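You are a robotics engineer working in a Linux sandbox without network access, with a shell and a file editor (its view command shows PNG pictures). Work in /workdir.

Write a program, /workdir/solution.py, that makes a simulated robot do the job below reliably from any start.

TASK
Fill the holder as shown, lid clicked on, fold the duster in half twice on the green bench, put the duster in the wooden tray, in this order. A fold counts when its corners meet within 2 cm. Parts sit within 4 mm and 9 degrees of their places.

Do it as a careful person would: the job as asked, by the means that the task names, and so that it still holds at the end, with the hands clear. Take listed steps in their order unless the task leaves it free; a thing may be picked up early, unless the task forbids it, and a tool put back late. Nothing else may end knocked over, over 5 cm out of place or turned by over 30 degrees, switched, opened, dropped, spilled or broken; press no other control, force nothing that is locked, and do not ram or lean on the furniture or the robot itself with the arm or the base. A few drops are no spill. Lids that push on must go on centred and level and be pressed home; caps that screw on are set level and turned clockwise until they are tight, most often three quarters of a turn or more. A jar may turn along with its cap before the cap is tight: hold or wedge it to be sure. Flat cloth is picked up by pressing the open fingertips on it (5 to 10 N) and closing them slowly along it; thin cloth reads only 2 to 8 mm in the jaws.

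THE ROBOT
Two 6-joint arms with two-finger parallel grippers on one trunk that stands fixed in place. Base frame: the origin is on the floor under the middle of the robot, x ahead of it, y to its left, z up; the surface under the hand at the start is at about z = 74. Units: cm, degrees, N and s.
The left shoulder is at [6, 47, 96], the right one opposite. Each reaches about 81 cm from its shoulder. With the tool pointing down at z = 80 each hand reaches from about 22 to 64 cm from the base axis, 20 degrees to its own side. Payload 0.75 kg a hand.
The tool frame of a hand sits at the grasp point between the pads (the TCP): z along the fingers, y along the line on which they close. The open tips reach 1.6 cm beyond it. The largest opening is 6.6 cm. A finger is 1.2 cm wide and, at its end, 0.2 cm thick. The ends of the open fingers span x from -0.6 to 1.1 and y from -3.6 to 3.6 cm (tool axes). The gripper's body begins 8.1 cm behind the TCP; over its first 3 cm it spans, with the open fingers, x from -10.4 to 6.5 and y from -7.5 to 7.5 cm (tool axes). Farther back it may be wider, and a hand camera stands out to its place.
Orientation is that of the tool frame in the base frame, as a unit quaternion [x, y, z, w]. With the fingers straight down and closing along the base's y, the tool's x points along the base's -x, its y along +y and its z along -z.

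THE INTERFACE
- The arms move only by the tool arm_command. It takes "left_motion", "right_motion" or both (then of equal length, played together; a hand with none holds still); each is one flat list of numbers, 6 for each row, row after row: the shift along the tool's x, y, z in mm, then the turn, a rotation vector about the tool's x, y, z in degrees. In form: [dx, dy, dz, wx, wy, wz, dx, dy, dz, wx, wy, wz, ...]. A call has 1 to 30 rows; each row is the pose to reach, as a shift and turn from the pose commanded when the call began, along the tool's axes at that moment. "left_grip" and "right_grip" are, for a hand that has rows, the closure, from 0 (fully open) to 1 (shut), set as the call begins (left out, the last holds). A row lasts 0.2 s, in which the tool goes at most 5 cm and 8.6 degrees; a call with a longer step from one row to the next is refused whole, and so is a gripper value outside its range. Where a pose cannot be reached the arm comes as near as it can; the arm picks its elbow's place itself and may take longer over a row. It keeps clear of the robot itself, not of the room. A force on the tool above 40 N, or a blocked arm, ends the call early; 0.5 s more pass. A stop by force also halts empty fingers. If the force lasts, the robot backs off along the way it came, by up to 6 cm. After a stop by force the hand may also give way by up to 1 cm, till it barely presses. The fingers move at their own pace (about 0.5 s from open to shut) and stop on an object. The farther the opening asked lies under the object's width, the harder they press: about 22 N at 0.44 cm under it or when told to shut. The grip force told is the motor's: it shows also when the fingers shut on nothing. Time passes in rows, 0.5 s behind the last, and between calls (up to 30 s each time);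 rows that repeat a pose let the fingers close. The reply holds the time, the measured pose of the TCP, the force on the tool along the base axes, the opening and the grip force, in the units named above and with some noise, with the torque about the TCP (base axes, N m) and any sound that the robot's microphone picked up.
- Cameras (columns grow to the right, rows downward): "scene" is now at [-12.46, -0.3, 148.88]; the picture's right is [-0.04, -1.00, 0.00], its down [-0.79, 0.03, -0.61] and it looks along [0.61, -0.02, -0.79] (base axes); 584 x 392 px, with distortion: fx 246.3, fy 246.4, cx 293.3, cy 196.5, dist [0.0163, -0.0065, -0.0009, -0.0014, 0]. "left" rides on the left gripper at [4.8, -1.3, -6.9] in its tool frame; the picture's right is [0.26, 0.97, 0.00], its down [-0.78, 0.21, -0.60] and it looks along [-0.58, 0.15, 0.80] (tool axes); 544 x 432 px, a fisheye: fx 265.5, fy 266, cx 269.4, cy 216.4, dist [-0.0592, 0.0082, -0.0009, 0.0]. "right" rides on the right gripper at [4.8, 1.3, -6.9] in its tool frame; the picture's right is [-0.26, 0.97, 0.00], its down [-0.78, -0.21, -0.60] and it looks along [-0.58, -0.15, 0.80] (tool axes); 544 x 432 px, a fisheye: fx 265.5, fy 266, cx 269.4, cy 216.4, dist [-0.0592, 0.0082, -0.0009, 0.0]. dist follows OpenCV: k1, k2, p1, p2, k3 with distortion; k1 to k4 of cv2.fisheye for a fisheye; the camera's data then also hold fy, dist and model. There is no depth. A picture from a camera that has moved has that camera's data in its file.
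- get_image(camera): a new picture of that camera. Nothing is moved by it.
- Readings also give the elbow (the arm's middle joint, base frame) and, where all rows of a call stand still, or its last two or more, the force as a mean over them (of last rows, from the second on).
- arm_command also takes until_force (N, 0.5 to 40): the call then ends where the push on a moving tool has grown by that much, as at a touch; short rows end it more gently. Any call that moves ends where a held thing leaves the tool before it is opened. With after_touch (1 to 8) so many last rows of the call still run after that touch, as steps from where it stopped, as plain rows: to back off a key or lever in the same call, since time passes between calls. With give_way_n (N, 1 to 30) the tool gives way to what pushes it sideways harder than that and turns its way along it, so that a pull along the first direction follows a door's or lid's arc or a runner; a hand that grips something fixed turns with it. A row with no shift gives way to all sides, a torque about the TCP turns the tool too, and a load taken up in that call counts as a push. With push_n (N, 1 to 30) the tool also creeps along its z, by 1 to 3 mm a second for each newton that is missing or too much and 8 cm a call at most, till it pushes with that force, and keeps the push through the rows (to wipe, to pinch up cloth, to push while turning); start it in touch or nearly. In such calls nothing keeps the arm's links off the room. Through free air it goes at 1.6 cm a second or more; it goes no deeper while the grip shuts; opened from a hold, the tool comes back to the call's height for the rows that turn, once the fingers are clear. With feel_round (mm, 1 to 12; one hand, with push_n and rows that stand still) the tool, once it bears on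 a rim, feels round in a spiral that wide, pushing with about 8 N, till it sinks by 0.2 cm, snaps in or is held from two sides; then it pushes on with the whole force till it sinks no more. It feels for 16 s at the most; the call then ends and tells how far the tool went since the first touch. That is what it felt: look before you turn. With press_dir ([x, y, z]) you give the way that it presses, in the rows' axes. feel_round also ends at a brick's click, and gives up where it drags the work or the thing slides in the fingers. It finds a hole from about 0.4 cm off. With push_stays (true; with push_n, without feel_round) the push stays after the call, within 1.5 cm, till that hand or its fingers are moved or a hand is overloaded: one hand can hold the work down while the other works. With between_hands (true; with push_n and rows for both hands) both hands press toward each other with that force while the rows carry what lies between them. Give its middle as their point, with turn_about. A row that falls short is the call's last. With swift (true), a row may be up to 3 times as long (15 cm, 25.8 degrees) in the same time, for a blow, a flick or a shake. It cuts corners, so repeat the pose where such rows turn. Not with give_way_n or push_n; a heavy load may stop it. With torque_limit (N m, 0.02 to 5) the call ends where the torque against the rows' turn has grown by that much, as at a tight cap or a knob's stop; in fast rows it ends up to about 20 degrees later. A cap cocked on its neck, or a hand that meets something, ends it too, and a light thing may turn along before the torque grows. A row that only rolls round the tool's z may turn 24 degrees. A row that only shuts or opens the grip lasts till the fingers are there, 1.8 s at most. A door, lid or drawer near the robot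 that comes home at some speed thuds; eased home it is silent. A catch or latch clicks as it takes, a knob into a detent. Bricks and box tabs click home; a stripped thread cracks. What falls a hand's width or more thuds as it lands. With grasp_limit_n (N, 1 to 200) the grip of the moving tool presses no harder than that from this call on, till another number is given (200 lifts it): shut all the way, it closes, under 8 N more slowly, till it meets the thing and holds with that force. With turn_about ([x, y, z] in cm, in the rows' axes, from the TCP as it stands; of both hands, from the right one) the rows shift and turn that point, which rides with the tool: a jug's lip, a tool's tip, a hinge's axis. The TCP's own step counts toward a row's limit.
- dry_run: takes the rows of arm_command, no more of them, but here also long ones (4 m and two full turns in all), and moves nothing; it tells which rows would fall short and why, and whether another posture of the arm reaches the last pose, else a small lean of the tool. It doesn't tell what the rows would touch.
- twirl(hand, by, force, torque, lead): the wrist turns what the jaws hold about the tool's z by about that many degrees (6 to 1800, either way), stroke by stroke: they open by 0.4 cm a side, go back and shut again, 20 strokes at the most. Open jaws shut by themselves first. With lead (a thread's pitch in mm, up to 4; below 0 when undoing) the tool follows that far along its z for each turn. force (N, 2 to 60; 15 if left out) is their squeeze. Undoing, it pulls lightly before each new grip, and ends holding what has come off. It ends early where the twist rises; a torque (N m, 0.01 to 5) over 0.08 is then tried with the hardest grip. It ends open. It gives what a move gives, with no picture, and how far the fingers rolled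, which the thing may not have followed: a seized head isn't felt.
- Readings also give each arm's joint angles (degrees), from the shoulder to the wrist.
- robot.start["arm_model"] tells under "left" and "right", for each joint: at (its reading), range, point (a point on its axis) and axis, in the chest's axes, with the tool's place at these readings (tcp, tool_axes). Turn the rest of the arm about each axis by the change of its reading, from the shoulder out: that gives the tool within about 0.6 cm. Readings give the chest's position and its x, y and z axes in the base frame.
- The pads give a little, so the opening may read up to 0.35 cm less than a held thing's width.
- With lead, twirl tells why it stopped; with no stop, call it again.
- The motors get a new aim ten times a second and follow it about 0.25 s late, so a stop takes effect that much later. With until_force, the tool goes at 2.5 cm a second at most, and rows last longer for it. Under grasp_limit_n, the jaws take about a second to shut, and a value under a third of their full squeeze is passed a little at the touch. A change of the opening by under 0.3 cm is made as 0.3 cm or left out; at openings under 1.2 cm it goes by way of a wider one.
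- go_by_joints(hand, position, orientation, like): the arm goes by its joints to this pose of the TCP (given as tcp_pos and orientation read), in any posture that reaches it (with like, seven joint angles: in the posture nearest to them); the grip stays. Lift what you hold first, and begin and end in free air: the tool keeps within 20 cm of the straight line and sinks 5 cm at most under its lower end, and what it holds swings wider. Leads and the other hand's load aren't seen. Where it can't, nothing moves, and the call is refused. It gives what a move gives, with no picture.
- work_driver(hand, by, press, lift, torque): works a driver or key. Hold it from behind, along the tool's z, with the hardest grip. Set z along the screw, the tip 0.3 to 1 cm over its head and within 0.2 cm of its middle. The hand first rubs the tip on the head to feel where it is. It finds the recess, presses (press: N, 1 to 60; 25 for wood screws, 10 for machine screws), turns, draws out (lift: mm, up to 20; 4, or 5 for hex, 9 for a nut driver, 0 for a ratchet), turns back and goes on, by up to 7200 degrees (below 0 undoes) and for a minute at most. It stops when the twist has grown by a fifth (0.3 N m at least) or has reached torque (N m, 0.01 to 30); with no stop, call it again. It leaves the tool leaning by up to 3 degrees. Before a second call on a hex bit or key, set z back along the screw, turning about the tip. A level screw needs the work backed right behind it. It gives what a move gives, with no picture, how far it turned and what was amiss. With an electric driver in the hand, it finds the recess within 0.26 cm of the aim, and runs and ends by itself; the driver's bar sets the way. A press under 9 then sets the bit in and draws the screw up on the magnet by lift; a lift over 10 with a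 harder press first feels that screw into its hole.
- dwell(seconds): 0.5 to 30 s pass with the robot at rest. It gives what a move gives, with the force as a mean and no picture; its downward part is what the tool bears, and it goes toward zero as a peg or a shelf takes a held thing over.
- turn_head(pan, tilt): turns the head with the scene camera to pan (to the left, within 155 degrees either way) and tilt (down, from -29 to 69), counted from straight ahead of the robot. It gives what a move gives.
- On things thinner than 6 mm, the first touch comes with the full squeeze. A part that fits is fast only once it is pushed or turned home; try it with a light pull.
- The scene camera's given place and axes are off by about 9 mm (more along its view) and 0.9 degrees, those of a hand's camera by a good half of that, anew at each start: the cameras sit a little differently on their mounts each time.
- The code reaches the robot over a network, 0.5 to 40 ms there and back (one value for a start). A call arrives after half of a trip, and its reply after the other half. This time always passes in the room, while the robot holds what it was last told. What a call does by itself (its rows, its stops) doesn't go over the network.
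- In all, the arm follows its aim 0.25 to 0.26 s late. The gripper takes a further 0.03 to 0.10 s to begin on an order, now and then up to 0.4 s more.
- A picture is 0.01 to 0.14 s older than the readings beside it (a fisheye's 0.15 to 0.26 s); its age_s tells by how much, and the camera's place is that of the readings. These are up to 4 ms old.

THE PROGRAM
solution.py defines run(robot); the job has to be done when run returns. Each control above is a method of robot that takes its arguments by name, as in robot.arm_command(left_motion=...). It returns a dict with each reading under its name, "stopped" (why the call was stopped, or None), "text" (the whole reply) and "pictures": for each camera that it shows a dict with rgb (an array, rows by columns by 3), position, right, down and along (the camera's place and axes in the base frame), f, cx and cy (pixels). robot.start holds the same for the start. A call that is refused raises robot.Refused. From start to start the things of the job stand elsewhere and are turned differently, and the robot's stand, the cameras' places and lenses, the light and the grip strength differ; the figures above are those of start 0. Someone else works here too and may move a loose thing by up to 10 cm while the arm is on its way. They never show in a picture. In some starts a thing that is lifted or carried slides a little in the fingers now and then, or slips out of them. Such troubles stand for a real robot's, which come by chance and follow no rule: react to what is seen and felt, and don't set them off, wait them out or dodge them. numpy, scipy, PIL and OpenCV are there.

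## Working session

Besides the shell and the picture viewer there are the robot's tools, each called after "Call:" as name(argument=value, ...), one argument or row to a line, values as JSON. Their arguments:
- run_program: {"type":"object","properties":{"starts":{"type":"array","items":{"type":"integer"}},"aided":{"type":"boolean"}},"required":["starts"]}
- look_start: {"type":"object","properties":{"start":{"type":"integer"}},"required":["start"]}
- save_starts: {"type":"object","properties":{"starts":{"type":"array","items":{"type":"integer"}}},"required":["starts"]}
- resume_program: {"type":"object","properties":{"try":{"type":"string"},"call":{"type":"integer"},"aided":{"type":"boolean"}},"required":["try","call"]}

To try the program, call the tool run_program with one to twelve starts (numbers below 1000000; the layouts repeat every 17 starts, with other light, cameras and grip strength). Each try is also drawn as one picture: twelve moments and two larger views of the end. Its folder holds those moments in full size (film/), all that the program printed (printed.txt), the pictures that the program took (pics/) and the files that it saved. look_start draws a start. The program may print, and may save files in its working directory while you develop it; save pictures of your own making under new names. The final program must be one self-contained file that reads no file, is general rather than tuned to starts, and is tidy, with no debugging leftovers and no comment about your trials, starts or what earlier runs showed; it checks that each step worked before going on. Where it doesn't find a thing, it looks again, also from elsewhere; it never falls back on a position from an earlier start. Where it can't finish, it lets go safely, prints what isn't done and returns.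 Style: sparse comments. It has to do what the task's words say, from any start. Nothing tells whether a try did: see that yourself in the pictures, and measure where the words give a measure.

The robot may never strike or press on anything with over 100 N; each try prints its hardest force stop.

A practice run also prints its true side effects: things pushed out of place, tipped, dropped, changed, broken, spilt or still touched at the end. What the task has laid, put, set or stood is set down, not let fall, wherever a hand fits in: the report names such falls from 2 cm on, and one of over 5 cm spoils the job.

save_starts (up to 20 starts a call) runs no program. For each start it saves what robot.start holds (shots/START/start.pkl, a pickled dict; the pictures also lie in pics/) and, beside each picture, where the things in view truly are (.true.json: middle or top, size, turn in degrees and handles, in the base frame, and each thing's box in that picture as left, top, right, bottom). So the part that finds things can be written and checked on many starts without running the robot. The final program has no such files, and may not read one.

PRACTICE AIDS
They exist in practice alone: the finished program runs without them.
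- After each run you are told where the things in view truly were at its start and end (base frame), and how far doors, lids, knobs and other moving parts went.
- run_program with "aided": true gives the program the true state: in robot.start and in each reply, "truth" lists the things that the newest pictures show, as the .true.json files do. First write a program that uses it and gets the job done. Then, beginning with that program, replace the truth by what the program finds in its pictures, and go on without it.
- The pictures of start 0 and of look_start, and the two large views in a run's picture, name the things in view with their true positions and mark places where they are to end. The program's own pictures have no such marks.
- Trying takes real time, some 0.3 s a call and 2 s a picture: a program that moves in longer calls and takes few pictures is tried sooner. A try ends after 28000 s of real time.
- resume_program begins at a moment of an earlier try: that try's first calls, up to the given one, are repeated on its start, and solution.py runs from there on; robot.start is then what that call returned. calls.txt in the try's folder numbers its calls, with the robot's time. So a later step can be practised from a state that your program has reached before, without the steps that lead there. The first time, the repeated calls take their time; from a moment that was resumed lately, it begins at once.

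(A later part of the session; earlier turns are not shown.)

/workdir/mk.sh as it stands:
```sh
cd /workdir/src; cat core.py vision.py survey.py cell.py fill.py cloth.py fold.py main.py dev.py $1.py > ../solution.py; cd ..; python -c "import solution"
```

```bash
cd /workdir && cat src/fold.py
```

```text
SIDE = 34.3
PINCH = 4.5
INSET = 2.35
SKEW = 0.7
LOOKOUT = Pose(-10.5 * UP)
SLANTS = (0, -6, 5, 10, -10, 18, -18, 25, -25, 32, -32, 38, -38, 44, -44)
NEAREST = 21.5
SCOOP, BITE, LOW = 4.5, 2.2, 0.15
TILT = 28
HIGH = 7
V = dict(far=2.35, lean=15, past=0.9, ls=0.15, rs=0.35, Fr=7.0, Fl=7.0, pr=4.5, lim=30, heel=0.45, hb=0.07, tol=0.16, wide=5.5, t1=30)


def crease_between(left, right):
    """The frame of a fold line: midway between the spots, its y toward the left hand's."""
    return standing(*(left + right)[:2] / 2, heading(left - right) - 90)


def pinch_spots(edges, first=3.0, second=3.0):
    a, b = (edge.mean(0) for edge in edges)
    return np.array([a + first * unit(b - a), b + second * unit(a - b)])


def extents(corners):
    """The outline's length ahead and across."""
    sides = np.linalg.norm(corners - np.roll(corners, 1, 0), axis=1)
    return sides[::2].mean(), sides[1::2].mean()


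class Folder:
    """Folds by pinching the fold line at both ends, lifting till the halves hang together and laying them down."""

    def __init__(self, cell):
        self.cell, self.rig = cell, cell.rig
        self.left, self.right = self.arms = cell.rig.arms
        self.hand, self.fist = hand_points(PINCH), hand_points(0.5)
        self.brink = self.view = self.outline = None
        self.overreaches = 0

    # ------------------------------------------------------------ planning

    def is_free(self, frame, xs, ys):
        """Whether this rectangle lies on the bench, clear of what stands there."""
        spots = frame(lattice(xs, ys, [0.0], 1.0))
        bench = sample(self.view.likeness("green yellow straw"), self.view.project(spots))
        near = spots[:, 0] < spots[:, 0].min() + 4
        return (bench[near] > 0.3).mean() > 0.97 and self.cell.clearance([Pose(1.5 * UP)], spots) > 0.8

    def workable(self, arm, tools, frames, *without):
        """Those of the tool poses, given in the frames, that the arm can keep through all of them."""
        body = self.hand[self.hand[:, 2] < -6]
        for tool in tools:
            poses = [frames[0] @ tool @ LOOKOUT] + [frame @ tool for frame in frames]
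            hands = [self.hand] * 2 + [self.fist] * (len(poses) - 3) + [self.hand]
            if min(pose(body)[:, 2].min() for pose in poses) > BENCH + 1.3 and arm.spans(poses) and arm.keeps_to(poses) and \
                    all(self.cell.clearance([pose], hand, *without) > 1.3 for pose, hand in zip(poses, hands)):
                yield tool

    def has_gap(self):
        """Whether the duster can hang between the robot and the bench."""
        return self.brink - 1.5 > NEAREST

    def stations(self, crease, landing):
        """The frames that the fold line passes from the bench up and round, and those on its way down."""
        drop = SIDE / 2 - 2
        # The hem is drawn over the bench's edge, or else swept along the bench, so that all layers lie flat.
        x, z = (self.brink - 2.5, drop - 5) if self.has_gap() else (NEAREST, drop + 0.8)
        start, end = np.array([x - landing.p[0], 0, z]), np.array([drop - 2, 0, 4.0])
        down = [landing @ Pose(start + (end - start) * (t, 0, t ** 1.8)) for t in np.linspace(0, 1, 5)]
        over = down[0].at_height(BENCH + drop + 2.8)
        top = crease.shifted(4 * unit((over.p - crease.p) * (1, 1, 0))).at_height(over.p[2])
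        return [crease, crease.shifted(6 * UP)] + [top.toward(over, share) for share in np.linspace(0, 1, 5)], down

    def plan_hands(self, spots, frames, layered=False):
        """Tool poses at two spots that keep the hands within reach and clear of each other through the frames."""
        axes = [[downward(side * yaw, lean) for lean in SLANTS for side in (1, -1)] for yaw in (-90, 90)]
        if layered:
            axes[0] = [downward(-90, lean) for lean in (V['lean'], 20, 25)]
        options = [self.workable(arm, [fingertips(spot, R) for R in choices], frames)
                   for arm, spot, choices in zip(self.arms, frames[0].inverse()(spots), axes)]
        firsts = [next(choices, None) for choices in options]
        if not all(firsts):
            return None
        options = [[first, *itertools.islice(choices, 8)] for first, choices in zip(firsts, options)]
        for ranks in sorted(itertools.product(*(range(len(choices)) for choices in options)), key=lambda r: (layered * r[0], sum(r))):
            pair = [choices[rank] for choices, rank in zip(options, ranks)]
            clouds = [[(tool @ back)(self.hand) for tool in pair] for back in (Pose(), LOOKOUT)]
            if all(cKDTree(a).query(b, distance_upper_bound=3.0)[0].min() > 1.9 for a, b in clouds):
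                return {arm: frames[0] @ tool for arm, tool in zip(self.arms, pair)}

    def plan_fold(self, spots, landing, layered=False):
        return self.plan_hands(spots, sum(self.stations(crease_between(*spots), landing), []), layered)

    def plan_second(self, near, far):
        """The landing and the hands for a strip with these long edges."""
        spots, quarter = pinch_spots([near, far], 1.2, INSET), SIDE / 4
        if self.plan_hands(spots, [crease_between(*spots)], True):
            for landing in (standing(x, y) for x in max(29.8, self.brink + 1.9) + np.arange(0, 6, 1.5) for y in (-8, -10.5, -5, -13, -2)):
                if self.is_free(landing, (-1, 2 * quarter + 1), (-quarter - 1, quarter + 1)):
                    hands = self.plan_fold(spots, landing, True)
                    if hands and self.plan_tow(landing @ Pose((quarter + 0.3) * AHEAD), quarter, [TILT]):
                        return landing, hands

    def landings(self):
        """Places for the first fold that leave the second one within reach."""
        half = SIDE / 2
        places = sorted(itertools.product(np.arange(28.6, 38, 0.75), np.arange(-11.5, 2, 0.75)), key=lambda p: np.hypot(p[0] - 30.9, p[1] + 5.5))
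        for spare, landing in itertools.product((1.0, 0.5, 0.0), [standing(*place) for place in places]):
            # The strip never lands quite where it is meant to.
            slips = spare * np.array([[1, 1, 0], [-0.5, 0, 0]])
            if self.is_free(landing, (-1.5 - spare, half + 1), np.array([-1, 1]) * (half - 0.5 + spare)) and \
                    all(self.plan_second(*(landing([[dx, half, 0], [dx, -half, 0]]) + slip for dx in (0.5, half))) for slip in slips):
                yield landing

    def shifts(self, corners):
        """The moves by which the duster could be drawn over the bench, the shortest first."""
        if not self.overreaches:
            yield 0 * AHEAD
        for shift in (turn([0, 0, way]) @ AHEAD * far for far in (3, 6, 9, 12) for way in (180, 155, 205, 135, 225, 90, -90, 0)):
            moved = corners + shift
            border = np.linspace(moved, np.roll(moved, 1, 0), 20).reshape(-1, 3)
            if self.cell.clearance([Pose(3 * UP)], border) > 0.5 and self.is_free(standing(*moved[:2].mean(0)[:2]), (1, 3), (-5, 5)):
                yield shift

    def plan_first(self, corners):
        """How far the duster must be drawn in first, the landing and the hands."""
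        landings = list(itertools.islice(self.landings(), 2))
        for shift, landing in itertools.product(self.shifts(corners), landings):
            hands = self.plan_fold(pinch_spots([corners[[0, 3]], corners[[1, 2]]]) + shift, landing)
            if hands:
                return shift, landing, hands
        raise Trouble("the duster lies where the hands can't fold it")

    def tow_paths(self, packet, spot):
        """Ways into the tray for a packet that is drawn by this spot and follows like a trailer."""
        tray, t = self.cell.tray, np.linspace(0, 1, 25)[:, None]
        axle = Pose(-0.16 * (SIDE / 2) ** 2 / spot[0] * AHEAD)
        start = packet @ axle
        goals = [tray.pose @ standing(0, 0, yaw, 0) @ standing(V['past'], -1.0, 5, 0) @ axle for yaw in range(0, 360, 90)]
        course = tray.pose.p - packet.p if np.linalg.norm(tray.pose.p - packet.p) > 12 else start.R[:, 0]
        for goal in sorted(goals, key=lambda goal: -goal.R[:, 0] @ course)[:2]:
            bend = min(8.0, 0.3 * np.linalg.norm(goal.p - start.p))
            knots = np.array([start.p, start.p + bend * start.R[:, 0], goal.p - bend * goal.R[:, 0], goal.p])
            curve = np.hstack([(1 - t) ** 3, 3 * t * (1 - t) ** 2, 3 * t * t * (1 - t), t ** 3]) @ knots
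            ways = np.hstack([(1 - t) ** 2, 2 * t * (1 - t), t * t]) @ np.diff(knots, axis=0)
            frames = [standing(*p[:2], heading(way)) @ axle.inverse() @ Pose(spot) for p, way in zip(curve, ways)]
            outside = np.minimum.accumulate([tray.depth_outside(tray.pose.inverse()(frame.p + 1.5 * UP)) for frame in frames])
            rises = np.minimum(np.interp(outside, [1, 8], [HIGH, 1.2]), np.interp(np.linalg.norm(curve - goal.p, axis=1), [0, 7], [1.5, HIGH]))
            yield [frame.shifted(rise * UP) for frame, rise in zip(frames, rises)]

    def plan_tow(self, packet, front, tilts=(TILT, 20)):
        """The tool's poses to look from, to grip the last fold line at and to draw the packet into the tray."""
        tray, spot = self.cell.tray, np.array([front - BITE, -0.3, 0])
        for tilt, path, lean in itertools.product(tilts, self.tow_paths(packet, spot), (0, 10, 18, 25, 31, 36)):
            tipped = packet @ Pose(spot, turn([0, tilt, 0]))
            wide = tipped.shifted(LOW * UP + SCOOP / 2 * tipped.R[:, 0] * (1, 1, -1))
            # The hand leans to reach the packet and rights itself on the way.
            righted = [frame @ Pose(R=turn([min(1, i / 8) * min(0, 14 - lean), 0, 0])) for i, frame in enumerate(path)]
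            frames = [packet @ Pose(spot), wide.shifted(3 * UP), wide, tipped] + righted
            for tool in self.workable(self.right, [fingertips(0, downward(90, lean))], frames, tray):
                poses = [frame @ tool for frame in frames]
                points = tray.pose.inverse()(np.concatenate([pose(hand_points(2.4)) for pose in poses]))
                if (np.abs(np.abs(points[points[:, 2] < tray.height + 0.6, :2]).max(1) - tray.half[0] + 0.35) > 1.0).all():
                    return poses[0] @ LOOKOUT, poses[3], poses[4:]

    # ------------------------------------------------------------ seeing

    def survey(self, pan=0):
        self.rig.call("turn_head", pan=pan, tilt=52)
        self.view = self.cell.look()
        self.brink = self.brink or bench_edge(self.view)
        self.cell.review_tray(self.view)
        self.outline = Outline(self.view, self.cell.clutter())
        SNAP(self, "outline area %.0f ext %.1f %.1f" % (self.outline.area, *extents(self.outline.corners)), ())
        return self.outline

    def check_unmoved(self):
        if not Outline(self.cell.look(), self.cell.clutter()).lies_within(self.outline):
            raise Setback("the duster no longer lies where it lay")

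    def find_rim(self, view, edge, inward, depth, length):
        """The frame on an edge midway between the borders on both sides, which lie length apart at that depth."""
        outline, across = Outline(view, self.cell.clutter(), self.outline, brink=self.brink), np.cross(UP, inward)
        ends = [outline.crossing(edge.mean(0) + depth * inward, way) for way in (across, -across)]
        middles = [end - way * length / 2 for end, way in zip(ends, (across, -across)) if end is not None]
        excess = (middles[0] - middles[1]) @ across if len(middles) == 2 else 0
        if abs(excess) > 1.5:
            middles, excess = [min(middles, key=lambda middle: abs((middle - edge.mean(0)) @ across))], 0
        rim = outline.crossing(np.mean(middles, 0), -inward, 2.5) if middles else None
        if rim is None or np.linalg.norm(rim - edge.mean(0)) > 3.5:
            raise Setback("the duster's edge is not where it should be")
        # The known length tells how far the camera really is from the bench.
        rim = view.pose.p + (rim - view.pose.p) * length / (length + excess)
        print("  rim", rim, "ends", len(middles), excess)
        return standing(*rim[:2], heading(inward), rim[2])

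    def aim_at_layers(self, view, rim, tool, reach):
        """The tool with its heel on the lower layer, which juts out, and its toe on the upper one."""
        lower, upper = layer_edges(view, rim, (-PINCH / 2, PINCH / 2), reach)
        print("  band", lower, upper - lower)
        for less in (0, 3, 6, 9, 12):
            R = turn(less * rim.R[:, 1]) @ tool.R
            depths = np.maximum(upper - V['heel'] - V['hb'], lower + 0.3)
            R = turn([0, 0, np.clip(np.degrees((depths[0] - depths[1]) / PINCH), -4, 4)]) @ R
            aim = Pose(rim(depths.mean() * AHEAD) - R @ HEEL, R)
            # The robot keeps off its own body by what its motors read.
            if off_trunk(self.left.forward(self.left.joint_path([aim])[0])(self.hand)) > 1.0:
                print("  less", less) if less else None
                return aim
        raise Setback("the duster lies too near to the robot")

    def is_lifted(self, rim):
        """Whether the left hand's camera sees the bare bench under that part of the edge."""
        view = self.cell.look(self.left)
        tones = sample(view.tones, view.project(rim(lattice((0.4, 0.9), (-0.6, 0.6), [0.1], 0.15))))
        print("  lifted", (tones @ YELLOWNESS > 0.15).mean(), np.median(tones, 0))
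        return (tones @ YELLOWNESS > 0.15).mean() < 0.7

    # ------------------------------------------------------------ handling

    def bear(self, arm, tool, force=7.0):
        """Sets both fingertips on the cloth evenly and presses with the shoulder and elbow, which keeps them level."""
        rig = self.rig
        rig.go(arm, tool.shifted(1.2 * UP), within=0.2)
        if arm.pose.gap(tool)[0] > 2.5:
            raise Setback(f"the {arm.side} hand can't get to the duster")
        goal, trim, extra = tool.shifted(0.2 * UP), np.zeros(6), 1.0
        for attempt in range(7):
            q = arm.joint_path([goal])[0]
            pose, axes, points = arm.chain(q)
            lever = -np.cross(axes, pose.p - points)[:, 2]
            slack = DEAD_BAND * np.clip(lever / 8, -1, 1)
            lifted = arm.joint_path([goal.shifted(0.3 * UP)], q)[0] - slack
            load = extra * (lever * force / STIFFNESS + slack)
            rig.aim(arm, [lifted + trim] * (2 if attempt else 0) + [q + share * load + trim for share in (0.5, 0.8, 1, 1, 1)])
            tilt = np.degrees(np.arcsin(arm.pose.R[2, 1]))
            if 0.6 * force < arm.force[2] < 1.6 * force and abs(tilt) < 0.22:
                break
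            goal = goal.at_height(arm.pose.p[2])
            extra += 0.2 * (int(arm.force[2] < 0.6 * force) - int(arm.force[2] > 1.6 * force))
            gain = np.cross(axes, tool.R[:, 1])[:, 2] * (0, 0, 0, 1, 1, 0)
            trim -= 0.8 * tilt * gain / (gain @ gain)
        print('   bear', attempt, arm.pose.p - tool.p, 'tilt', tilt, 'F', arm.force)

    def bear_on_layers(self, tool, short):
        """Bears on both layers with the left hand, its heel that far short of the upper one's edge."""
        arm = self.left
        for attempt in range(4):
            self.bear(arm, tool, V['Fl'])
            heel = standing(*arm.pose(HEEL)[:2], heading(-arm.pose.R[:, 0]), arm.pose(HEEL)[2] - 0.1)
            lower, upper = np.array(layer_edges(self.cell.look(arm), heel @ Pose(-AHEAD), (-2, 2), 2.0)) - 1
            miss = upper.mean() - short
            print("  heel", lower, upper, heel.p[2] - BENCH)
            if attempt == 3 or abs(miss) < V['tol'] + 0.03 * attempt or abs(miss) > 0.8 or lower.max() - miss > -0.3:
                return tool
            tool = tool.shifted(miss * heel.R[:, 0])

    def hover(self, tools):
        """Brings the hands over the duster, the right one from its own side."""
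        self.rig.grip(self.arms, PINCH)
        self.cell.travel(self.left, tools[self.left], floor=84)
        self.cell.travel(self.right, tools[self.right].shifted(-10 * LEFT), floor=84)
        self.rig.go(self.right, tools[self.right])

    def withdraw(self):
        for arm in self.arms:
            for shift in (8 * UP, 5 * UP + 3 * unit(arm.shoulder - arm.pose.p)):
                if arm.pose.p[2] < BENCH + 9:
                    with suppress(NoWay):
                        self.rig.go(arm, arm.pose.shifted(shift), step=1.5)
        with suppress(NoWay):
            self.rig.together({arm: [arm.pose.shifted(2 * UP + 7 * unit(arm.shoulder * LEFT))] for arm in self.arms})
        self.cell.park(*self.arms)

    def draw(self, corners, shift):
        """Slides the duster by pressing both hands on it behind its near edge."""
        inward, across = unit(corners[3] - corners[0]), unit(corners[0] - corners[1])
        shift = shift + unit(shift)
        for depth in (5, 7, 9, 11):
            spots = corners[:2].mean(0) + depth * inward + np.outer((10, -10), across)
            frame = crease_between(*spots)
            hands = self.plan_hands(spots, [frame, frame.shifted(shift), frame.shifted(shift + 10 * UP), frame.shifted(8 * UP)])
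            if hands:
                self.hover({arm: tool.shifted(8 * UP) for arm, tool in hands.items()})
                self.rig.together({arm: [tool.shifted(1.5 * UP)] for arm, tool in hands.items()})
                self.check_unmoved()
                for arm, tool in hands.items():
                    self.bear(arm, tool, 5.0)
                self.rig.together({arm: [arm.pose.shifted(shift * share - 0.4 * UP) for share in (0.1, 1)] for arm in self.arms},
                                  step=0.7, pressing=True)
                return
        raise Trouble("the duster can't be drawn within reach")

    def trailing(self, arm, frame, tool, tilt):
        """The tool in that frame, its fingers trailing by as much of tilt as the arm allows."""
        for angle in np.linspace(tilt, 0, 11):
            pose = frame @ Pose(R=turn([0, angle, 0])) @ tool
            if not angle or arm.spans([pose]) and arm.posture(pose) is not None and self.cell.clearance([pose], self.hand) > 1.3:
                return pose

    def carry(self, hands, frames, tilts=None):
        tilts = np.zeros((len(frames), 2)) if tilts is None else tilts
        goals = {arm: [self.trailing(arm, frame, hands[arm], tilt) for frame, tilt in zip(frames, column)]
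                 for arm, column in zip(self.arms, np.transpose(tilts))}
        reply = self.rig.together(goals)
        return not reply["stopped"] and all(arm.pose.gap(goals[arm][-1])[0] < 2 and arm.width > 0.08 for arm in self.arms)

    def pinch(self, edges, hands, layered):
        """Pinches the fold line at both ends and lifts it a little; gives its frame and the tools in that frame."""
        rig = self.rig
        self.hover({arm: tool @ LOOKOUT for arm, tool in hands.items()})
        inward = unit(edges[1].mean(0) - edges[0].mean(0))
        views = [self.cell.look(arm) for arm in self.arms]
        rims = [self.find_rim(*row) for row in zip(views, edges, (inward, -inward), (2.0, 6.5) if layered else (2.5, 2.5), (SIDE + SKEW * layered, SIDE))]
        tools = {arm: fingertips(rim(INSET * AHEAD), hands[arm].R) for arm, rim in zip(self.arms, rims)}
        if layered:
            rims[0] = rims[0] @ Pose(V['ls'] * LEFT)
            tools[self.left] = self.aim_at_layers(views[0], rims[0], hands[self.left], 4.0)
            tools[self.right] = fingertips(rims[1]((V['far'], -V['rs'], 0)), hands[self.right].R)
            rig.grip(self.left, V['wide'])
            rig.grip(self.right, V['pr'])
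            rig.go(self.left, tools[self.left].shifted(8 * UP))
        rig.together({arm: [tool @ Pose(-2.5 * UP)] for arm, tool in tools.items()})
        self.check_unmoved()
        if layered:
            tools[self.left] = self.aim_at_layers(self.cell.look(self.left), rims[0], hands[self.left], 3.0)
        failed = self.arms
        for attempt in range(3):
            for arm in failed:
                if layered and arm is self.left:
                    tools[arm] = self.bear_on_layers(tools[arm], V['heel'] - 0.08 * attempt)
                else:
                    tools[arm] = tools[arm].shifted(rims[self.arms.index(arm)].R[:, 0] * (0, -0.3, 0.7)[attempt])
                    self.bear(arm, tools[arm], (V['Fr'] if layered else 7) + attempt)
            rig.grip(failed, 0, grasp_limit_n=V['lim'])
            SNAP(self, "pinched", ("left", "right") if layered else ())
            crease = crease_between(*(tool(FINGERTIP) for tool in tools.values()))
            hands = {arm: crease.inverse() @ tool for arm, tool in tools.items()}
            failed = [arm for arm in self.arms if arm.width < 0.08]
            if not failed:
                self.carry(hands, [crease.shifted(3 * UP)])
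                failed = [arm for arm in self.arms if not 0.08 < arm.width < 0.95 or layered and arm is self.left and not self.is_lifted(rims[0])]
            if not failed:
                return crease, hands
            print("  AGAIN", [arm.side for arm in failed], self.left.width, self.right.width)
            # Opening the fingers on the bench spreads the ridge out again.
            rig.together({arm: [tool.shifted(-0.3 * UP)] for arm, tool in tools.items()}, step=0.8, pressing=True)
            for arm in self.arms if attempt == 2 else failed:
                rig.grip(arm, V['wide'] if layered and arm is self.left else PINCH)
        raise Setback("the duster is not in both hands")

    def fold(self, edges, landing, hands, layered):
        crease, hands = self.pinch(edges, hands, layered)
        up, down = self.stations(crease, landing)
        tilts = np.outer([0.3, 0.7, 1, 1, 1], (V['t1'], V['t1']))
        if layered:
            # Trailing fingers bend the layers less, so that the upper ones don't run long.
            tilts = np.outer([0.3, 0.7, 1, 1, 1], (25, 15)) if self.has_gap() else np.linspace((45, 45), (25, 15), len(down))
        try:
            held = self.carry(hands, up[1:])
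            SNAP(self, "hanging", ())
            # The pauses let the hem stop swinging.
            for frame, tilt in zip(down, tilts):
                held &= self.carry(hands, [frame], [tilt])
        finally:
            if max(arm.pose.p[2] for arm in self.arms) > BENCH + 9:
                self.carry(hands, down[-1:])
            self.rig.grip(self.arms, 3.3)
        self.carry(hands, [down[-1] @ Pose((1, 0, 4))])
        if not held:
            raise Setback("the duster has slipped from a hand")

    def fold_first(self, corners):
        shift, landing, hands = self.plan_first(corners)
        print("plan", shift, landing.p, DESC(hands))
        if shift.any():
            self.draw(corners, shift)
        else:
            self.fold([corners[[0, 3]], corners[[1, 2]]], landing, hands, False)

    def fold_second(self, corners):
        for shift in self.shifts(corners):
            plan = self.plan_second(corners[:2] + shift, corners[2:] + shift)
            if plan:
                print("plan", shift, plan[0].p, DESC(plan[1]))
                return self.draw(corners, shift) if shift.any() else self.fold([corners[:2], corners[2:]], *plan, True)
        raise Trouble("the folded duster lies where the hands can't fold it again")

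    def scoop(self, tool):
        """Slides one finger in under the fold while the other comes straight down, so that no layer is dragged."""
        rig, arm = self.rig, self.right
        across = tool.R[:, 1] * (1, 1, -1) * -np.sign(tool.R[2, 1])
        grips = {width: tool.shifted(LOW * UP + width / 2 * across) for width in np.linspace(SCOOP, 1.4, 5)}
        rig.go(arm, grips[SCOOP].shifted(3 * UP))
        self.check_unmoved()
        rig.go(arm, grips.pop(SCOOP), step=1.0, within=0.15)
        for width, grip in grips.items():
            rig.go(arm, grip, right_grip=1 - width / OPEN)
        rig.grip(arm, 0, grasp_limit_n=30)

    def tow(self, packet):
        """Grips the packet by its last fold line, which is ahead in its frame, and draws it into the tray."""
        cell, rig, arm = self.cell, self.rig, self.right
        plan = self.plan_tow(packet, SIDE / 4)
        if not plan:
            raise Trouble("the folded duster lies where the hand can't draw it into the tray")
        rig.grip(arm, SCOOP)
        cell.travel(arm, plan[0], floor=82)
        rim = Outline(cell.look(arm), cell.clutter(), self.outline, packet.p[2] + 1.0).crossing(packet.at_height(BENCH)(4.5 * AHEAD), packet.R[:, 0])
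        if rim is None:
            raise Setback("the duster's fold line is not to be seen")
        lookout, grip, path = self.plan_tow(packet, packet.inverse()(rim)[0]) or plan
        print("tow", packet.p, packet.inverse()(rim)[0], DESC({arm: lookout}), np.degrees(np.arcsin(grip.R[2, 1])))
        cell.travel(arm, lookout, floor=82)
        self.scoop(grip)
        SNAP(self, "gripped", ("right",))
        try:
            if arm.width < 0.08 or rig.go(arm, *path, step=2.0)["stopped"]:
                raise Setback("the folded duster is not in the hand")
            SNAP(self, "towed", ("right",))
        finally:
            rig.grip(arm, 2.4)

    # ------------------------------------------------------------ the steps

    def count_folds(self, outline):
        """How often the duster is folded, going by its outline."""
        shares = np.array(extents(outline.corners)) / SIDE
        for folds, shape in enumerate(((1, 1), (0.5, 1), (0.5, 0.5))):
            if np.abs(shares / shape - 1).max() < 0.2 and outline.area > 0.8 * np.prod(shares * SIDE):
                return folds
        raise Trouble("the duster lies rumpled")

    def fold_twice(self):
        self.survey()
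        for _ in range(10):
            folds = self.count_folds(self.outline)
            if folds == 2:
                return
            try:
                self.fold_second(self.outline.box()) if folds else self.fold_first(self.outline.corners)
                self.overreaches = 0
            except NoWay as setback:
                print("  SETBACK", setback)
                self.overreaches += 1
            except Setback as setback:
                print("  SETBACK", setback)
            self.withdraw()
            self.survey()
        raise Trouble("the duster can't be picked up")

    def stow(self):
        tray, yaw = self.cell.tray, 0.0
        for _ in range(4):
            corners = self.outline.corners
            inside = np.abs(tray.pose.inverse()(corners)[:, :2]).max()
            print("inside", inside, turn([0, 0, -yaw])[:2] @ (corners.mean(0) - tray.pose.p), wrap(heading(corners[3] + corners[2] - corners[0] - corners[1]) - heading(tray.pose.R[:, 0]), 90))
            if inside < tray.half[0] - 0.3:
                return
            sides = corners[[3, 2]] - corners[[0, 1]]
            yaw += wrap(heading(sides.sum(0) + np.cross(corners[0] + corners[3] - corners[1] - corners[2], UP)) - yaw, 90)
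            try:
                self.tow(standing(*corners.mean(0)[:2], yaw))
                yaw = heading(self.right.pose.R[:, 1] * -1)
            except Setback as setback:
                print("  SETBACK", setback)
            self.withdraw()
            self.survey(-25)
        raise Trouble("the duster does not lie inside the tray")
```

```bash
cd /workdir && cat src/main.py && cat fin.py && cat mf.sh && cat t96.py && ls runs | tail -20
```

```text
# ---------------------------------------------------------------- the job

# Where a hand looks from: x, y and z from the landmark, yaw and lean.
RIGHT_AT_TRAY = [(-4, 0, 26, 0, -10), (-4, 10, 22, -40, 0), (-4, -10, 22, 40, 0), (0, 4, 20, -90, 0), (-16, 0, 16, 0, 15), (-4, 18, 16, -80, 20)]
RIGHT_AT_HOLDER = [(-8, -24, 16, 80, 25), (-16, -20, 18, 50, 25)]
LEFT_AT_HOLDER = OVERVIEW + [(-2, -4, 17, 80, 0), (-4, 4, 17, -60, 0)]
LEFT_AT_TRAY = [(-8, 30, 18, -80, 25)]


def prepare(cell):
    rig = cell.rig
    cell.take_stock()
    cell.calibrate(rig.right, (cell.tray, RIGHT_AT_TRAY), (cell.holder, RIGHT_AT_HOLDER))
    cell.park(rig.right)
    return cell.calibrate(rig.left, (cell.holder, LEFT_AT_HOLDER), (cell.tray, LEFT_AT_TRAY))[:len(LEFT_AT_HOLDER)]


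def work(cell, steps):
    """Does the job and strikes each step off the list."""
    Filler(cell).fill(prepare(cell))
    steps.pop(0)
    cell.park(cell.rig.left)
    folder = Folder(cell)
    folder.fold_twice()
    steps.pop(0)
    folder.stow()
    steps.pop(0)


def give_up(cell):
    """Lowers what a hand still holds till it touches, lets go and draws the hands back."""
    rig = cell.rig
    for arm in rig.arms:
        with suppress(Trouble):
            if arm.squeeze > 5 and arm.width > 0.08:
                rig.go(arm, arm.pose.at_height(BENCH + TIP), step=0.5, until_force=6)
            rig.grip(arm, OPEN)
            cell.park(arm)


def run(robot):
    cell = Cell(robot)
    steps = ["filling the holder", "folding the duster", "putting the duster in the tray"]
    try:
        work(cell, steps)
    except (Trouble, ValueError) as trouble:
        print(f"Not done: {', '.join(steps)} ({trouble}).")
        give_up(cell)
import re, sys
src = ''.join(open('/workdir/src/%s.py' % n).read() for n in 'core vision survey cell fill cloth fold main'.split())
out = []
for l in src.split('\n'):
    s = l.strip()
    if s.startswith(('print(', 'SNAP(')) and 'Not done' not in s:
        if out[-1].strip().startswith('except') and 'SETBACK", setback)' in s: out[-1] = out[-1].replace(' as setback', ''); out.append(l[:len(l) - len(l.lstrip())] + 'pass')
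        continue
    out.append(l)
src = '\n'.join(out)
m = re.search(r'^V = (dict\(.*\))\n', src, re.M)
if m:
    V = eval(m.group(1)); src = src.replace(m.group(0), '')
    src = re.sub(r"V\['(\w+)'\]", lambda k: repr(V[k.group(1)]), src)
open('/workdir/solution.py', 'w').write(src)
assert not re.search(r'SNAP|DEV\(|DESC|robot\.n\b|V\.get', src)
compile(src, 'solution.py', 'exec')
print(len(src.split('\n')), 'lines')
cd /workdir; (cat src/t_fast.py; [ -n "$2" ] && cat src/$2.py; echo "VARIANTS = $1") > src/t_.py; sh mk.sh t_
import sys,glob,re,numpy as np
num=lambda l:[float(x) for x in re.findall(r'-?\d+\.?\d*',l)]
out=[]
for a in sys.argv[1:]:
  for d in sorted(glob.glob('/workdir/runs/%s_*'%a),key=lambda d:int(d.split('start')[1])):
    T=open(d+'/debug.txt').read().split('\n')
    v=re.sub(r"[{}' ]|stow': 0,",'',T[0][2:]) if T[0].startswith('V') else ''
    g=lambda l:num(l.split('c3')[1].replace('c0','').replace('c1-2','').replace('c2',''))
    f1=[l for l in T if 'outline' in l and 'c1-2' in l and abs(num(l.split('c0')[1])[0])<8]
    pin=[l for l in T if 'pinched' in l and 'c1-2' in l and abs(num(l.split('c0')[1])[0])<8]
    res=[l for l in T if 'outline' in l and 'ALL' in l]; heel=[l for l in T if ' heel' in l]
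    bad=' '.join([l.strip()[:50] for l in T if 'SETBACK' in l or 'TROUBLE' in l or 'AGAIN' in l][:2])
    if not(f1 and pin and res): out.append((v,d.split('start')[1]+' '+bad)); continue
    f,p=g(f1[-1]),g(pin[0]); r=num(res[0].split(' x ')[1]); e=num(res[-1].split(' x ')[1])
    C=lambda v:np.array([[v[0]+v[2],v[1]+v[3]],[v[0]+v[6]+v[4],v[1]+v[7]+v[5]],[v[0]+v[6],v[1]+v[7]],[v[0],v[1]]])
    D=C(p)-C(f); t=(r[4]+r[5]-r[3])/2; u=(r[3]+r[4]-r[5])/2
    gl,gu=D[2,1]-D[3,1],D[1,1]-D[0,1]; F=[num(l)[-1] for l in T[:T.index(pin[0])] if 'bear' in l][-2:]
    out.append((v,'%-3s F %4.1f %4.1f h %.2f near L %.1f U %.1f far L %.1f U %.1f | rot L %4.1f U %4.1f sh %4.1f %4.1f w %.2f %.2f | t %4.1f u %4.1f = %.1f %s %s'%(d.split('start')[1],*F,np.mean(num(heel[-1])[2:4]) if heel else 0,gl,gu,gl+.83*(D[3,0]+D[2,0]),gu+.83*(D[0,0]+D[1,0]),D[3,0]-D[2,0],D[0,0]-D[1,0],D[3,1]+D[2,1],D[0,1]+D[1,1],p[8],p[9],t,u,r[-1],e[-1] if len(res)>1 else '',bad)))
for v in dict.fromkeys(o[0] for o in out):
    print(v); print('\n'.join(l for k,l in out if k==v))
148_start64
148_start65
148_start66
148_start67
148_start68
148_start69
148_start70
148_start71
149_start0
149_start12
149_start13
149_start2
149_start3
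149_start34
149_start36
149_start38
149_start4
149_start42
149_start8
149_start9
```

```bash
cd /workdir && python t96.py 149; cat src/t_fast.py; for s in 2 4 42; do echo == $s; cat runs/149_start$s/debug.txt | cut -c1-220; done
```

```text
Fr:15,Fl:12
0   F  7.7 12.3 h 0.55 near L 4.3 U 4.3 far L 3.8 U 4.1 | rot L  0.2 U  0.4 sh  0.7  0.7 w 0.60 0.21 | t -0.2 u  0.5 = 1.6  
3   F  7.7 12.7 h 0.55 near L 5.0 U 4.5 far L 3.7 U 3.5 | rot L -0.6 U -0.4 sh -0.2 -0.3 w 0.20 0.44 | t -0.4 u  1.0 = 2.4  
9   F 12.2 13.5 h 0.50 near L 4.2 U 4.1 far L 5.0 U 5.4 | rot L -2.0 U -1.4 sh  0.4  0.5 w 0.66 0.37 | t  1.8 u  0.8 = 2.7  
38  F 12.8 13.9 h 0.50 near L 4.5 U 4.5 far L 3.6 U 4.3 | rot L  0.5 U  0.7 sh  1.1  1.1 w 0.22 0.78 | t -0.1 u -0.2 = 0.9  
far:3.6
2   F 10.5 10.6 h 0.55 near L 4.0 U 4.1 far L 3.2 U 3.8 | rot L  0.2 U -0.2 sh  0.4  0.1 w 0.28 0.18 | t  0.8 u -0.3 = 1.3  SETBACK the duster has slipped from a hand
4   F  6.8  8.0 h 0.55 near L 4.2 U 4.2 far L 3.3 U 3.8 | rot L -0.1 U  0.1 sh  0.4  0.2 w 0.27 0.41 | t  0.2 u -0.1 = 1.0  SETBACK the duster has slipped from a hand
12  F  5.1 10.6 h 0.55 near L 4.3 U 4.5 far L 3.5 U 4.0 | rot L  0.2 U  0.0 sh  0.7  0.3 w 0.24 0.19 | t  0.2 u  0.0 = 1.1  
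42  F  7.3  6.6 h 0.55 near L 4.0 U 3.9 far L 3.3 U 3.7 | rot L  0.3 U  0.4 sh  0.4  0.5 w 0.81 0.83 | t -0.7 u -0.1 = 1.5  SETBACK the duster has slipped from a hand
pr:3.3,wide:4.5
8   F  5.6  5.7 h 0.45 near L 4.1 U 4.0 far L 3.5 U 3.8 | rot L -0.1 U -1.4 sh  0.9  0.2 w 0.26 0.89 | t  4.5 u -0.7 = 5.3  AGAIN ['right'] 0.2 0.03
13  F  9.5 10.0 h 0.40 near L 4.0 U 2.9 far L 3.3 U 3.3 | rot L  0.1 U -0.5 sh  0.2  0.1 w 0.56 0.86 | t -1.2 u -1.1 = 2.6  
34  F  5.1 10.4 h 0.60 near L 4.1 U 3.7 far L 3.2 U 3.5 | rot L -0.7 U -1.6 sh  0.3 -0.3 w 0.22 0.75 | t  0.4 u  0.5 = 2.0  
36  F  9.5  8.1 h 0.40 near L 4.0 U 4.1 far L 3.8 U 4.5 | rot L -1.9 U -2.9 sh  0.2 -0.3 w 0.29 0.89 | t -2.2 u -0.7 = 3.3  SETBACK the left hand can't reach [56.7  5.8 75.8]


def run(robot):
    import glob
    spy = Spy(robot); t0 = time.time()
    try:
        key = lambda s: np.r_[s["left_tcp_pos"], s["right_tcp_pos"], s["pictures"]["scene"]["position"], s["pictures"]["scene"]["f"]]
        all = {int(f.split('/')[-1][:-4]): pickle.load(open(f, "rb")) for f in glob.glob("/workdir/cal/*.pkl")}
        n = min(all, key=lambda n: np.abs(key(all[n]["start"]) - key(robot.start)).sum())
        S = all[n]; S["bodies"][3:] = [None] * 6
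        cell = load_state(spy, S)
        for arm in cell.rig.arms: arm.lag = np.zeros(6)
        for starts, v in VARIANTS:
            if n in starts: V.update(v); print("V", v)
        cell.park(*cell.rig.arms)
        f = Folder(cell)
        f.fold_twice()
        if V.get('stow', 1): f.stow()
    except Trouble as e:
        print("TROUBLE", e)
    finally:
        print('time', time.time() - t0)
        robot.turn_head(pan=150, tilt=-20)
        spy.save()
== 2
V {'stow': 0, 'far': 3.6}
  tray 1.0
4 outline area 1167 ext 34.1 33.6 c3 73.1 8.0 c0 -34.2 0.1 c1-2 -34.1 0 c2 0.5 -34.3
plan [-3.  0.  0.] [32.35 -5.5  74.  ] [(-89, 18), (91, 0)]
   bear 1 [-0.06 -0.03  0.23] tilt 0.05 F [-1.57  2.34  3.93]
   bear 0 [-0.16 -0.08  0.07] tilt 0.09 F [0.07 0.37 3.57]
  tray 1.0
26 outline area 1162 ext 33.9 33.8 c3 69.4 8.2 c0 -34.2 -0.1 c1-2 -34.2 -0.2 c2 0.8 -34.3
plan [0. 0. 0.] [32.35 -5.5  74.  ] [(-88, 18), (92, 0)]
  rim [52.83  7.54 74.08] ends 2 0.17
  rim [ 53.37 -26.68  73.97] ends 2 -0.06
   bear 1 [0.12 0.01 0.34] tilt -0.05 F [-0.44  1.01  9.81]
   bear 0 [-0.03 -0.08  0.13] tilt 0.06 F [-2.21 -1.14  7.55]
45 pinched c3 67.6 8.0 c0 -30.2 0.2 c1-2 -29.8 0.1 c2 0.5 -34.3 w 0.2 0.2
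49 hanging c3 25.4 10.9 c0 -0.2 1.7 c1-2 -0.2 0.5 c2 0.2 -33.0 w 0.2 0.2
  tray 1.0
61 outline area 598 ext 17.3 34.3 c3 31.2 11.2 c0 -0.2 1.2 c1-2 -0.7 0.8 c2 0.9 -34.0
plan [0. 0. 0.] [30.9 -8.  74. ] [(3, 15), (3, 0)]
  rim [30.9  -5.34 74.05] ends 2 0.12
  rim [48.05 -5.14 73.83] ends 2 -0.32
  band [0.04 0.09] [1.08 1.39]
  band [0.04 0.11] [1.13 1.42]
   bear 0 [-0.1  -0.06  0.14] tilt -0.09 F [-1.19 -0.2  10.54]
  heel [-0.61 -0.9 ] [0.55 0.55] 0.09
   bear 0 [-0.08  0.01  0.22] tilt 0.01 F [-2.06 -1.82 10.61]
83 pinched c3 30.8 9.4 c0 -0.1 1.0 c1-2 -0.2 0.7 c2 0.7 -30 w 0.28 0.18
  lifted 0.0 [ 0.04  0.06 -1.19]
88 hanging c3 26.3 -1.1 x 0.1 -1.7 -1.5 y 0.6 -0.2 0.5 z 0.1 0.6 -0.1 ALL 2.0 w 0.29 0.17
   #89 {'right hand out of reach, approached as far as the arm can': 'row 4 (row 4: the arm would meet the other arm; short by 1.0 cm and 1.0 degrees)'} 
   #90 {'right hand out of reach, approached as far as the arm can': 'row 3 (row 3: the arm would meet the other arm; short by 1.2 cm and 2.0 degrees)'} 
   #91 {'right hand out of reach, approached as far as the arm can': 'row 4 (row 4: the arm would meet the other arm; short by 1.4 cm and 2.0 degrees)'} 
   #92 {'right hand out of reach, approached as far as the arm can': 'row 3 (row 3: the arm would meet the other arm; short by 1.1 cm and 1.0 degrees)'} 
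   #93 {'right hand out of reach, approached as far as the arm can': 'row 2 (row 2: the arm would meet the other arm; short by 1.6 cm and 0.0 degrees)'} 
   #95 {'left hand out of reach, approached as far as the arm can': 'row 1 (row 1: the arm would meet the other arm; short by 1.3 cm and 2.0 degrees)'} 
  SETBACK the duster has slipped from a hand
   #96 {'left hand out of reach, approached as far as the arm can': 'row 1 (row 1: the arm would meet the other arm; short by 2.0 cm and 1.0 degrees)'} 
  tray 1.0
103 outline area 287 ext 16.7 15.4 c3 26.9 -1.0 x 0.1 -0.6 0 y 0.2 0.4 1.3 ALL 1.3
time 254.73
== 4
V {'stow': 0, 'far': 3.6}
  tray 1.0
4 outline area 1173 ext 34.2 33.4 c3 60.7 10.7 c0 -34.0 1.7 c1-2 -34.2 1.5 c2 -0.8 -34.2
plan [0. 0. 0.] [30.85 -5.5  74.  ] [(-92, 0), (88, 0)]
  rim [44.15 10.87 74.06] ends 2 0.1
  rim [ 43.16 -23.15  73.86] ends 2 -0.24
   bear 0 [-0.19  0.08  0.09] tilt -0.16 F [ 0.16 -0.44  8.11]
   bear 2 [-0.13 -0.05  0.24] tilt 0.07 F [1.15 0.   8.39]
21 pinched c3 58.5 10.9 c0 -29.8 1.4 c1-2 -30 1.4 c2 -0.8 -34.4 w 0.76 0.81
25 hanging c3 22.4 11.7 c0 0 1.0 c1-2 -0.4 1.0 c2 -1.7 -34.3 w 0.19 0.19
  tray 1.0
37 outline area 611 ext 17.0 34.1 c3 29.5 12.0 c0 -0.2 0.9 c1-2 -0.1 0.8 c2 -0.6 -34.3
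plan [0. 0. 0.] [29.8 -8.  74. ] [(0, 15), (0, 0)]
  rim [28.25 -4.91 74.26] ends 2 0.56
  rim [45.78 -5.09 73.9 ] ends 2 -0.18
  band [ 0.06 -0.02] [1.5  1.76]
  band [ 0.05 -0.04] [1.47 1.82]
   bear 0 [-0.04  0.05  0.11] tilt -0.05 F [-0.66  1.59  6.85]
  heel [-0.99 -1.32] [0.55 0.55] 0.28
   bear 0 [ 0.08 -0.02  0.27] tilt 0.09 F [-0.36 -0.11  8.01]
58 pinched c3 28.9 10.1 c0 0.2 0.8 c1-2 0.1 0.7 c2 -0.5 -30.1 w 0.27 0.41
  lifted 0.0 [ 0.02  0.11 -1.24]
63 hanging c3 22.5 -0.5 x 0.3 -2.4 -2.5 y 0 -0.8 0 ALL 2.8 w 0.27 0.19
   #67 {'left hand out of reach, approached as far as the arm can': 'row 7 (row 7: the arm would meet the other arm; short by 0.5 cm and 1.0 degrees)'} 
   #68 {'right hand out of reach, approached as far as the arm can': 'row 1 (row 1: the arm would meet the other arm; short by 0.3 cm and 0.0 degrees)'} 
   #70 {'left hand out of reach, approached as far as the arm can': 'row 1 (row 1: the arm would meet the other arm; short by 1.0 cm and 3.0 degrees)'} 
  SETBACK the duster has slipped from a hand
   #71 {'left hand out of reach, approached as far as the arm can': 'row 1 (row 1: the arm would meet the other arm; short by 1.5 cm and 1.0 degrees)'} 
  tray 1.0
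78 outline area 316 ext 17.8 16.3 c3 26.0 -0.7 x 0.3 0.1 -0.3 y 0.7 0.2 1.0 ALL 1.0
time 234.32
== 42
V {'stow': 0, 'far': 3.6}
  tray 1.0
4 outline area 1193 ext 34.4 33.6 c3 64.6 11.9 c0 -34.1 1.5 c1-2 -34.1 1.5 c2 -0.8 -34.3
plan [0. 0. 0.] [30.85 -5.5  74.  ] [(-91, 0), (89, 0)]
  rim [48.1  12.49 74.04] ends 2 0.08
  rim [ 47.23 -21.76  73.86] ends 2 -0.24
   bear 0 [0.09 0.04 0.13] tilt 0.22 F [ 0.99 -0.29  8.88]
   bear 0 [-0.08 -0.12  0.27] tilt 0.13 F [-2.38 -1.71  9.41]
18 pinched c3 62.5 12.0 c0 -29.7 1.5 c1-2 -30 1.4 c2 -0.7 -34.3 w 0.23 0.35
22 hanging c3 20.6 11.5 c0 -0.2 0.9 c1-2 -0.8 0.6 c2 0.8 -34.0 w 0.23 0.23
  tray 1.0
34 outline area 624 ext 17.3 34.1 c3 30 11.7 c0 -0.3 0.8 c1-2 -0.1 0.7 c2 -0.2 -34.3
plan [0. 0. 0.] [29.8 -8.  74. ] [(1, 15), (1, 0)]
  rim [29.23 -4.57 73.97] ends 2 -0.06
  rim [46.72 -4.93 73.7 ] ends 2 -0.54
  band [0.07 0.01] [1.44 1.68]
  band [0.05 0.01] [1.37 1.68]
   bear 0 [ 0.04 -0.    0.16] tilt 0.01 F [-0.44  0.02  7.32]
  heel [-0.92 -1.21] [0.55 0.55] 0.03
   bear 2 [0.1  0.   0.33] tilt -0.03 F [ 0.06 -0.26  6.63]
58 pinched c3 29.7 9.9 c0 0.1 0.9 c1-2 0.2 0.7 c2 -0.5 -30.3 w 0.81 0.83
  lifted 0.0 [ 0.03  0.08 -1.26]
63 hanging c3 21.4 -0.5 x 0.6 -2.0 -2.1 y 0 -1.3 -0.3 ALL 2.9 w 0.3 0.18
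   #68 {'right hand out of reach, approached as far as the arm can': 'row 1 (row 1: the arm would meet the other arm; short by 1.4 cm and 0.0 degrees)'} 
   #70 'stopped in row 2 (left hand): the arm was blocked (arm near the other arm) 
  SETBACK the duster has slipped from a hand
  tray 1.0
77 outline area 319 ext 17.1 16.6 c3 26.0 -0.7 x 0.2 0 -0.3 y 0.7 -0.8 0.1 ALL 1.5
time 228.51
```

```bash
cd /workdir && sed -i "s/spots, quarter = pinch_spots(\[near, far\], 1.2, INSET), SIDE \/ 4/spots, quarter = pinch_spots([near, far], 1.2, V['far']), SIDE \/ 4/" src/fold.py && grep -n "pinch_spots(\[near" src/fold.py && sh mf.sh "[((0,2,3,4,8,9,13,36), dict(stow=0,far=3.6)),((12,34,38,42), dict(stow=0,far=4.4))]"
```

```text
98:        spots, quarter = pinch_spots([near, far], 1.2, V['far']), SIDE / 4
```

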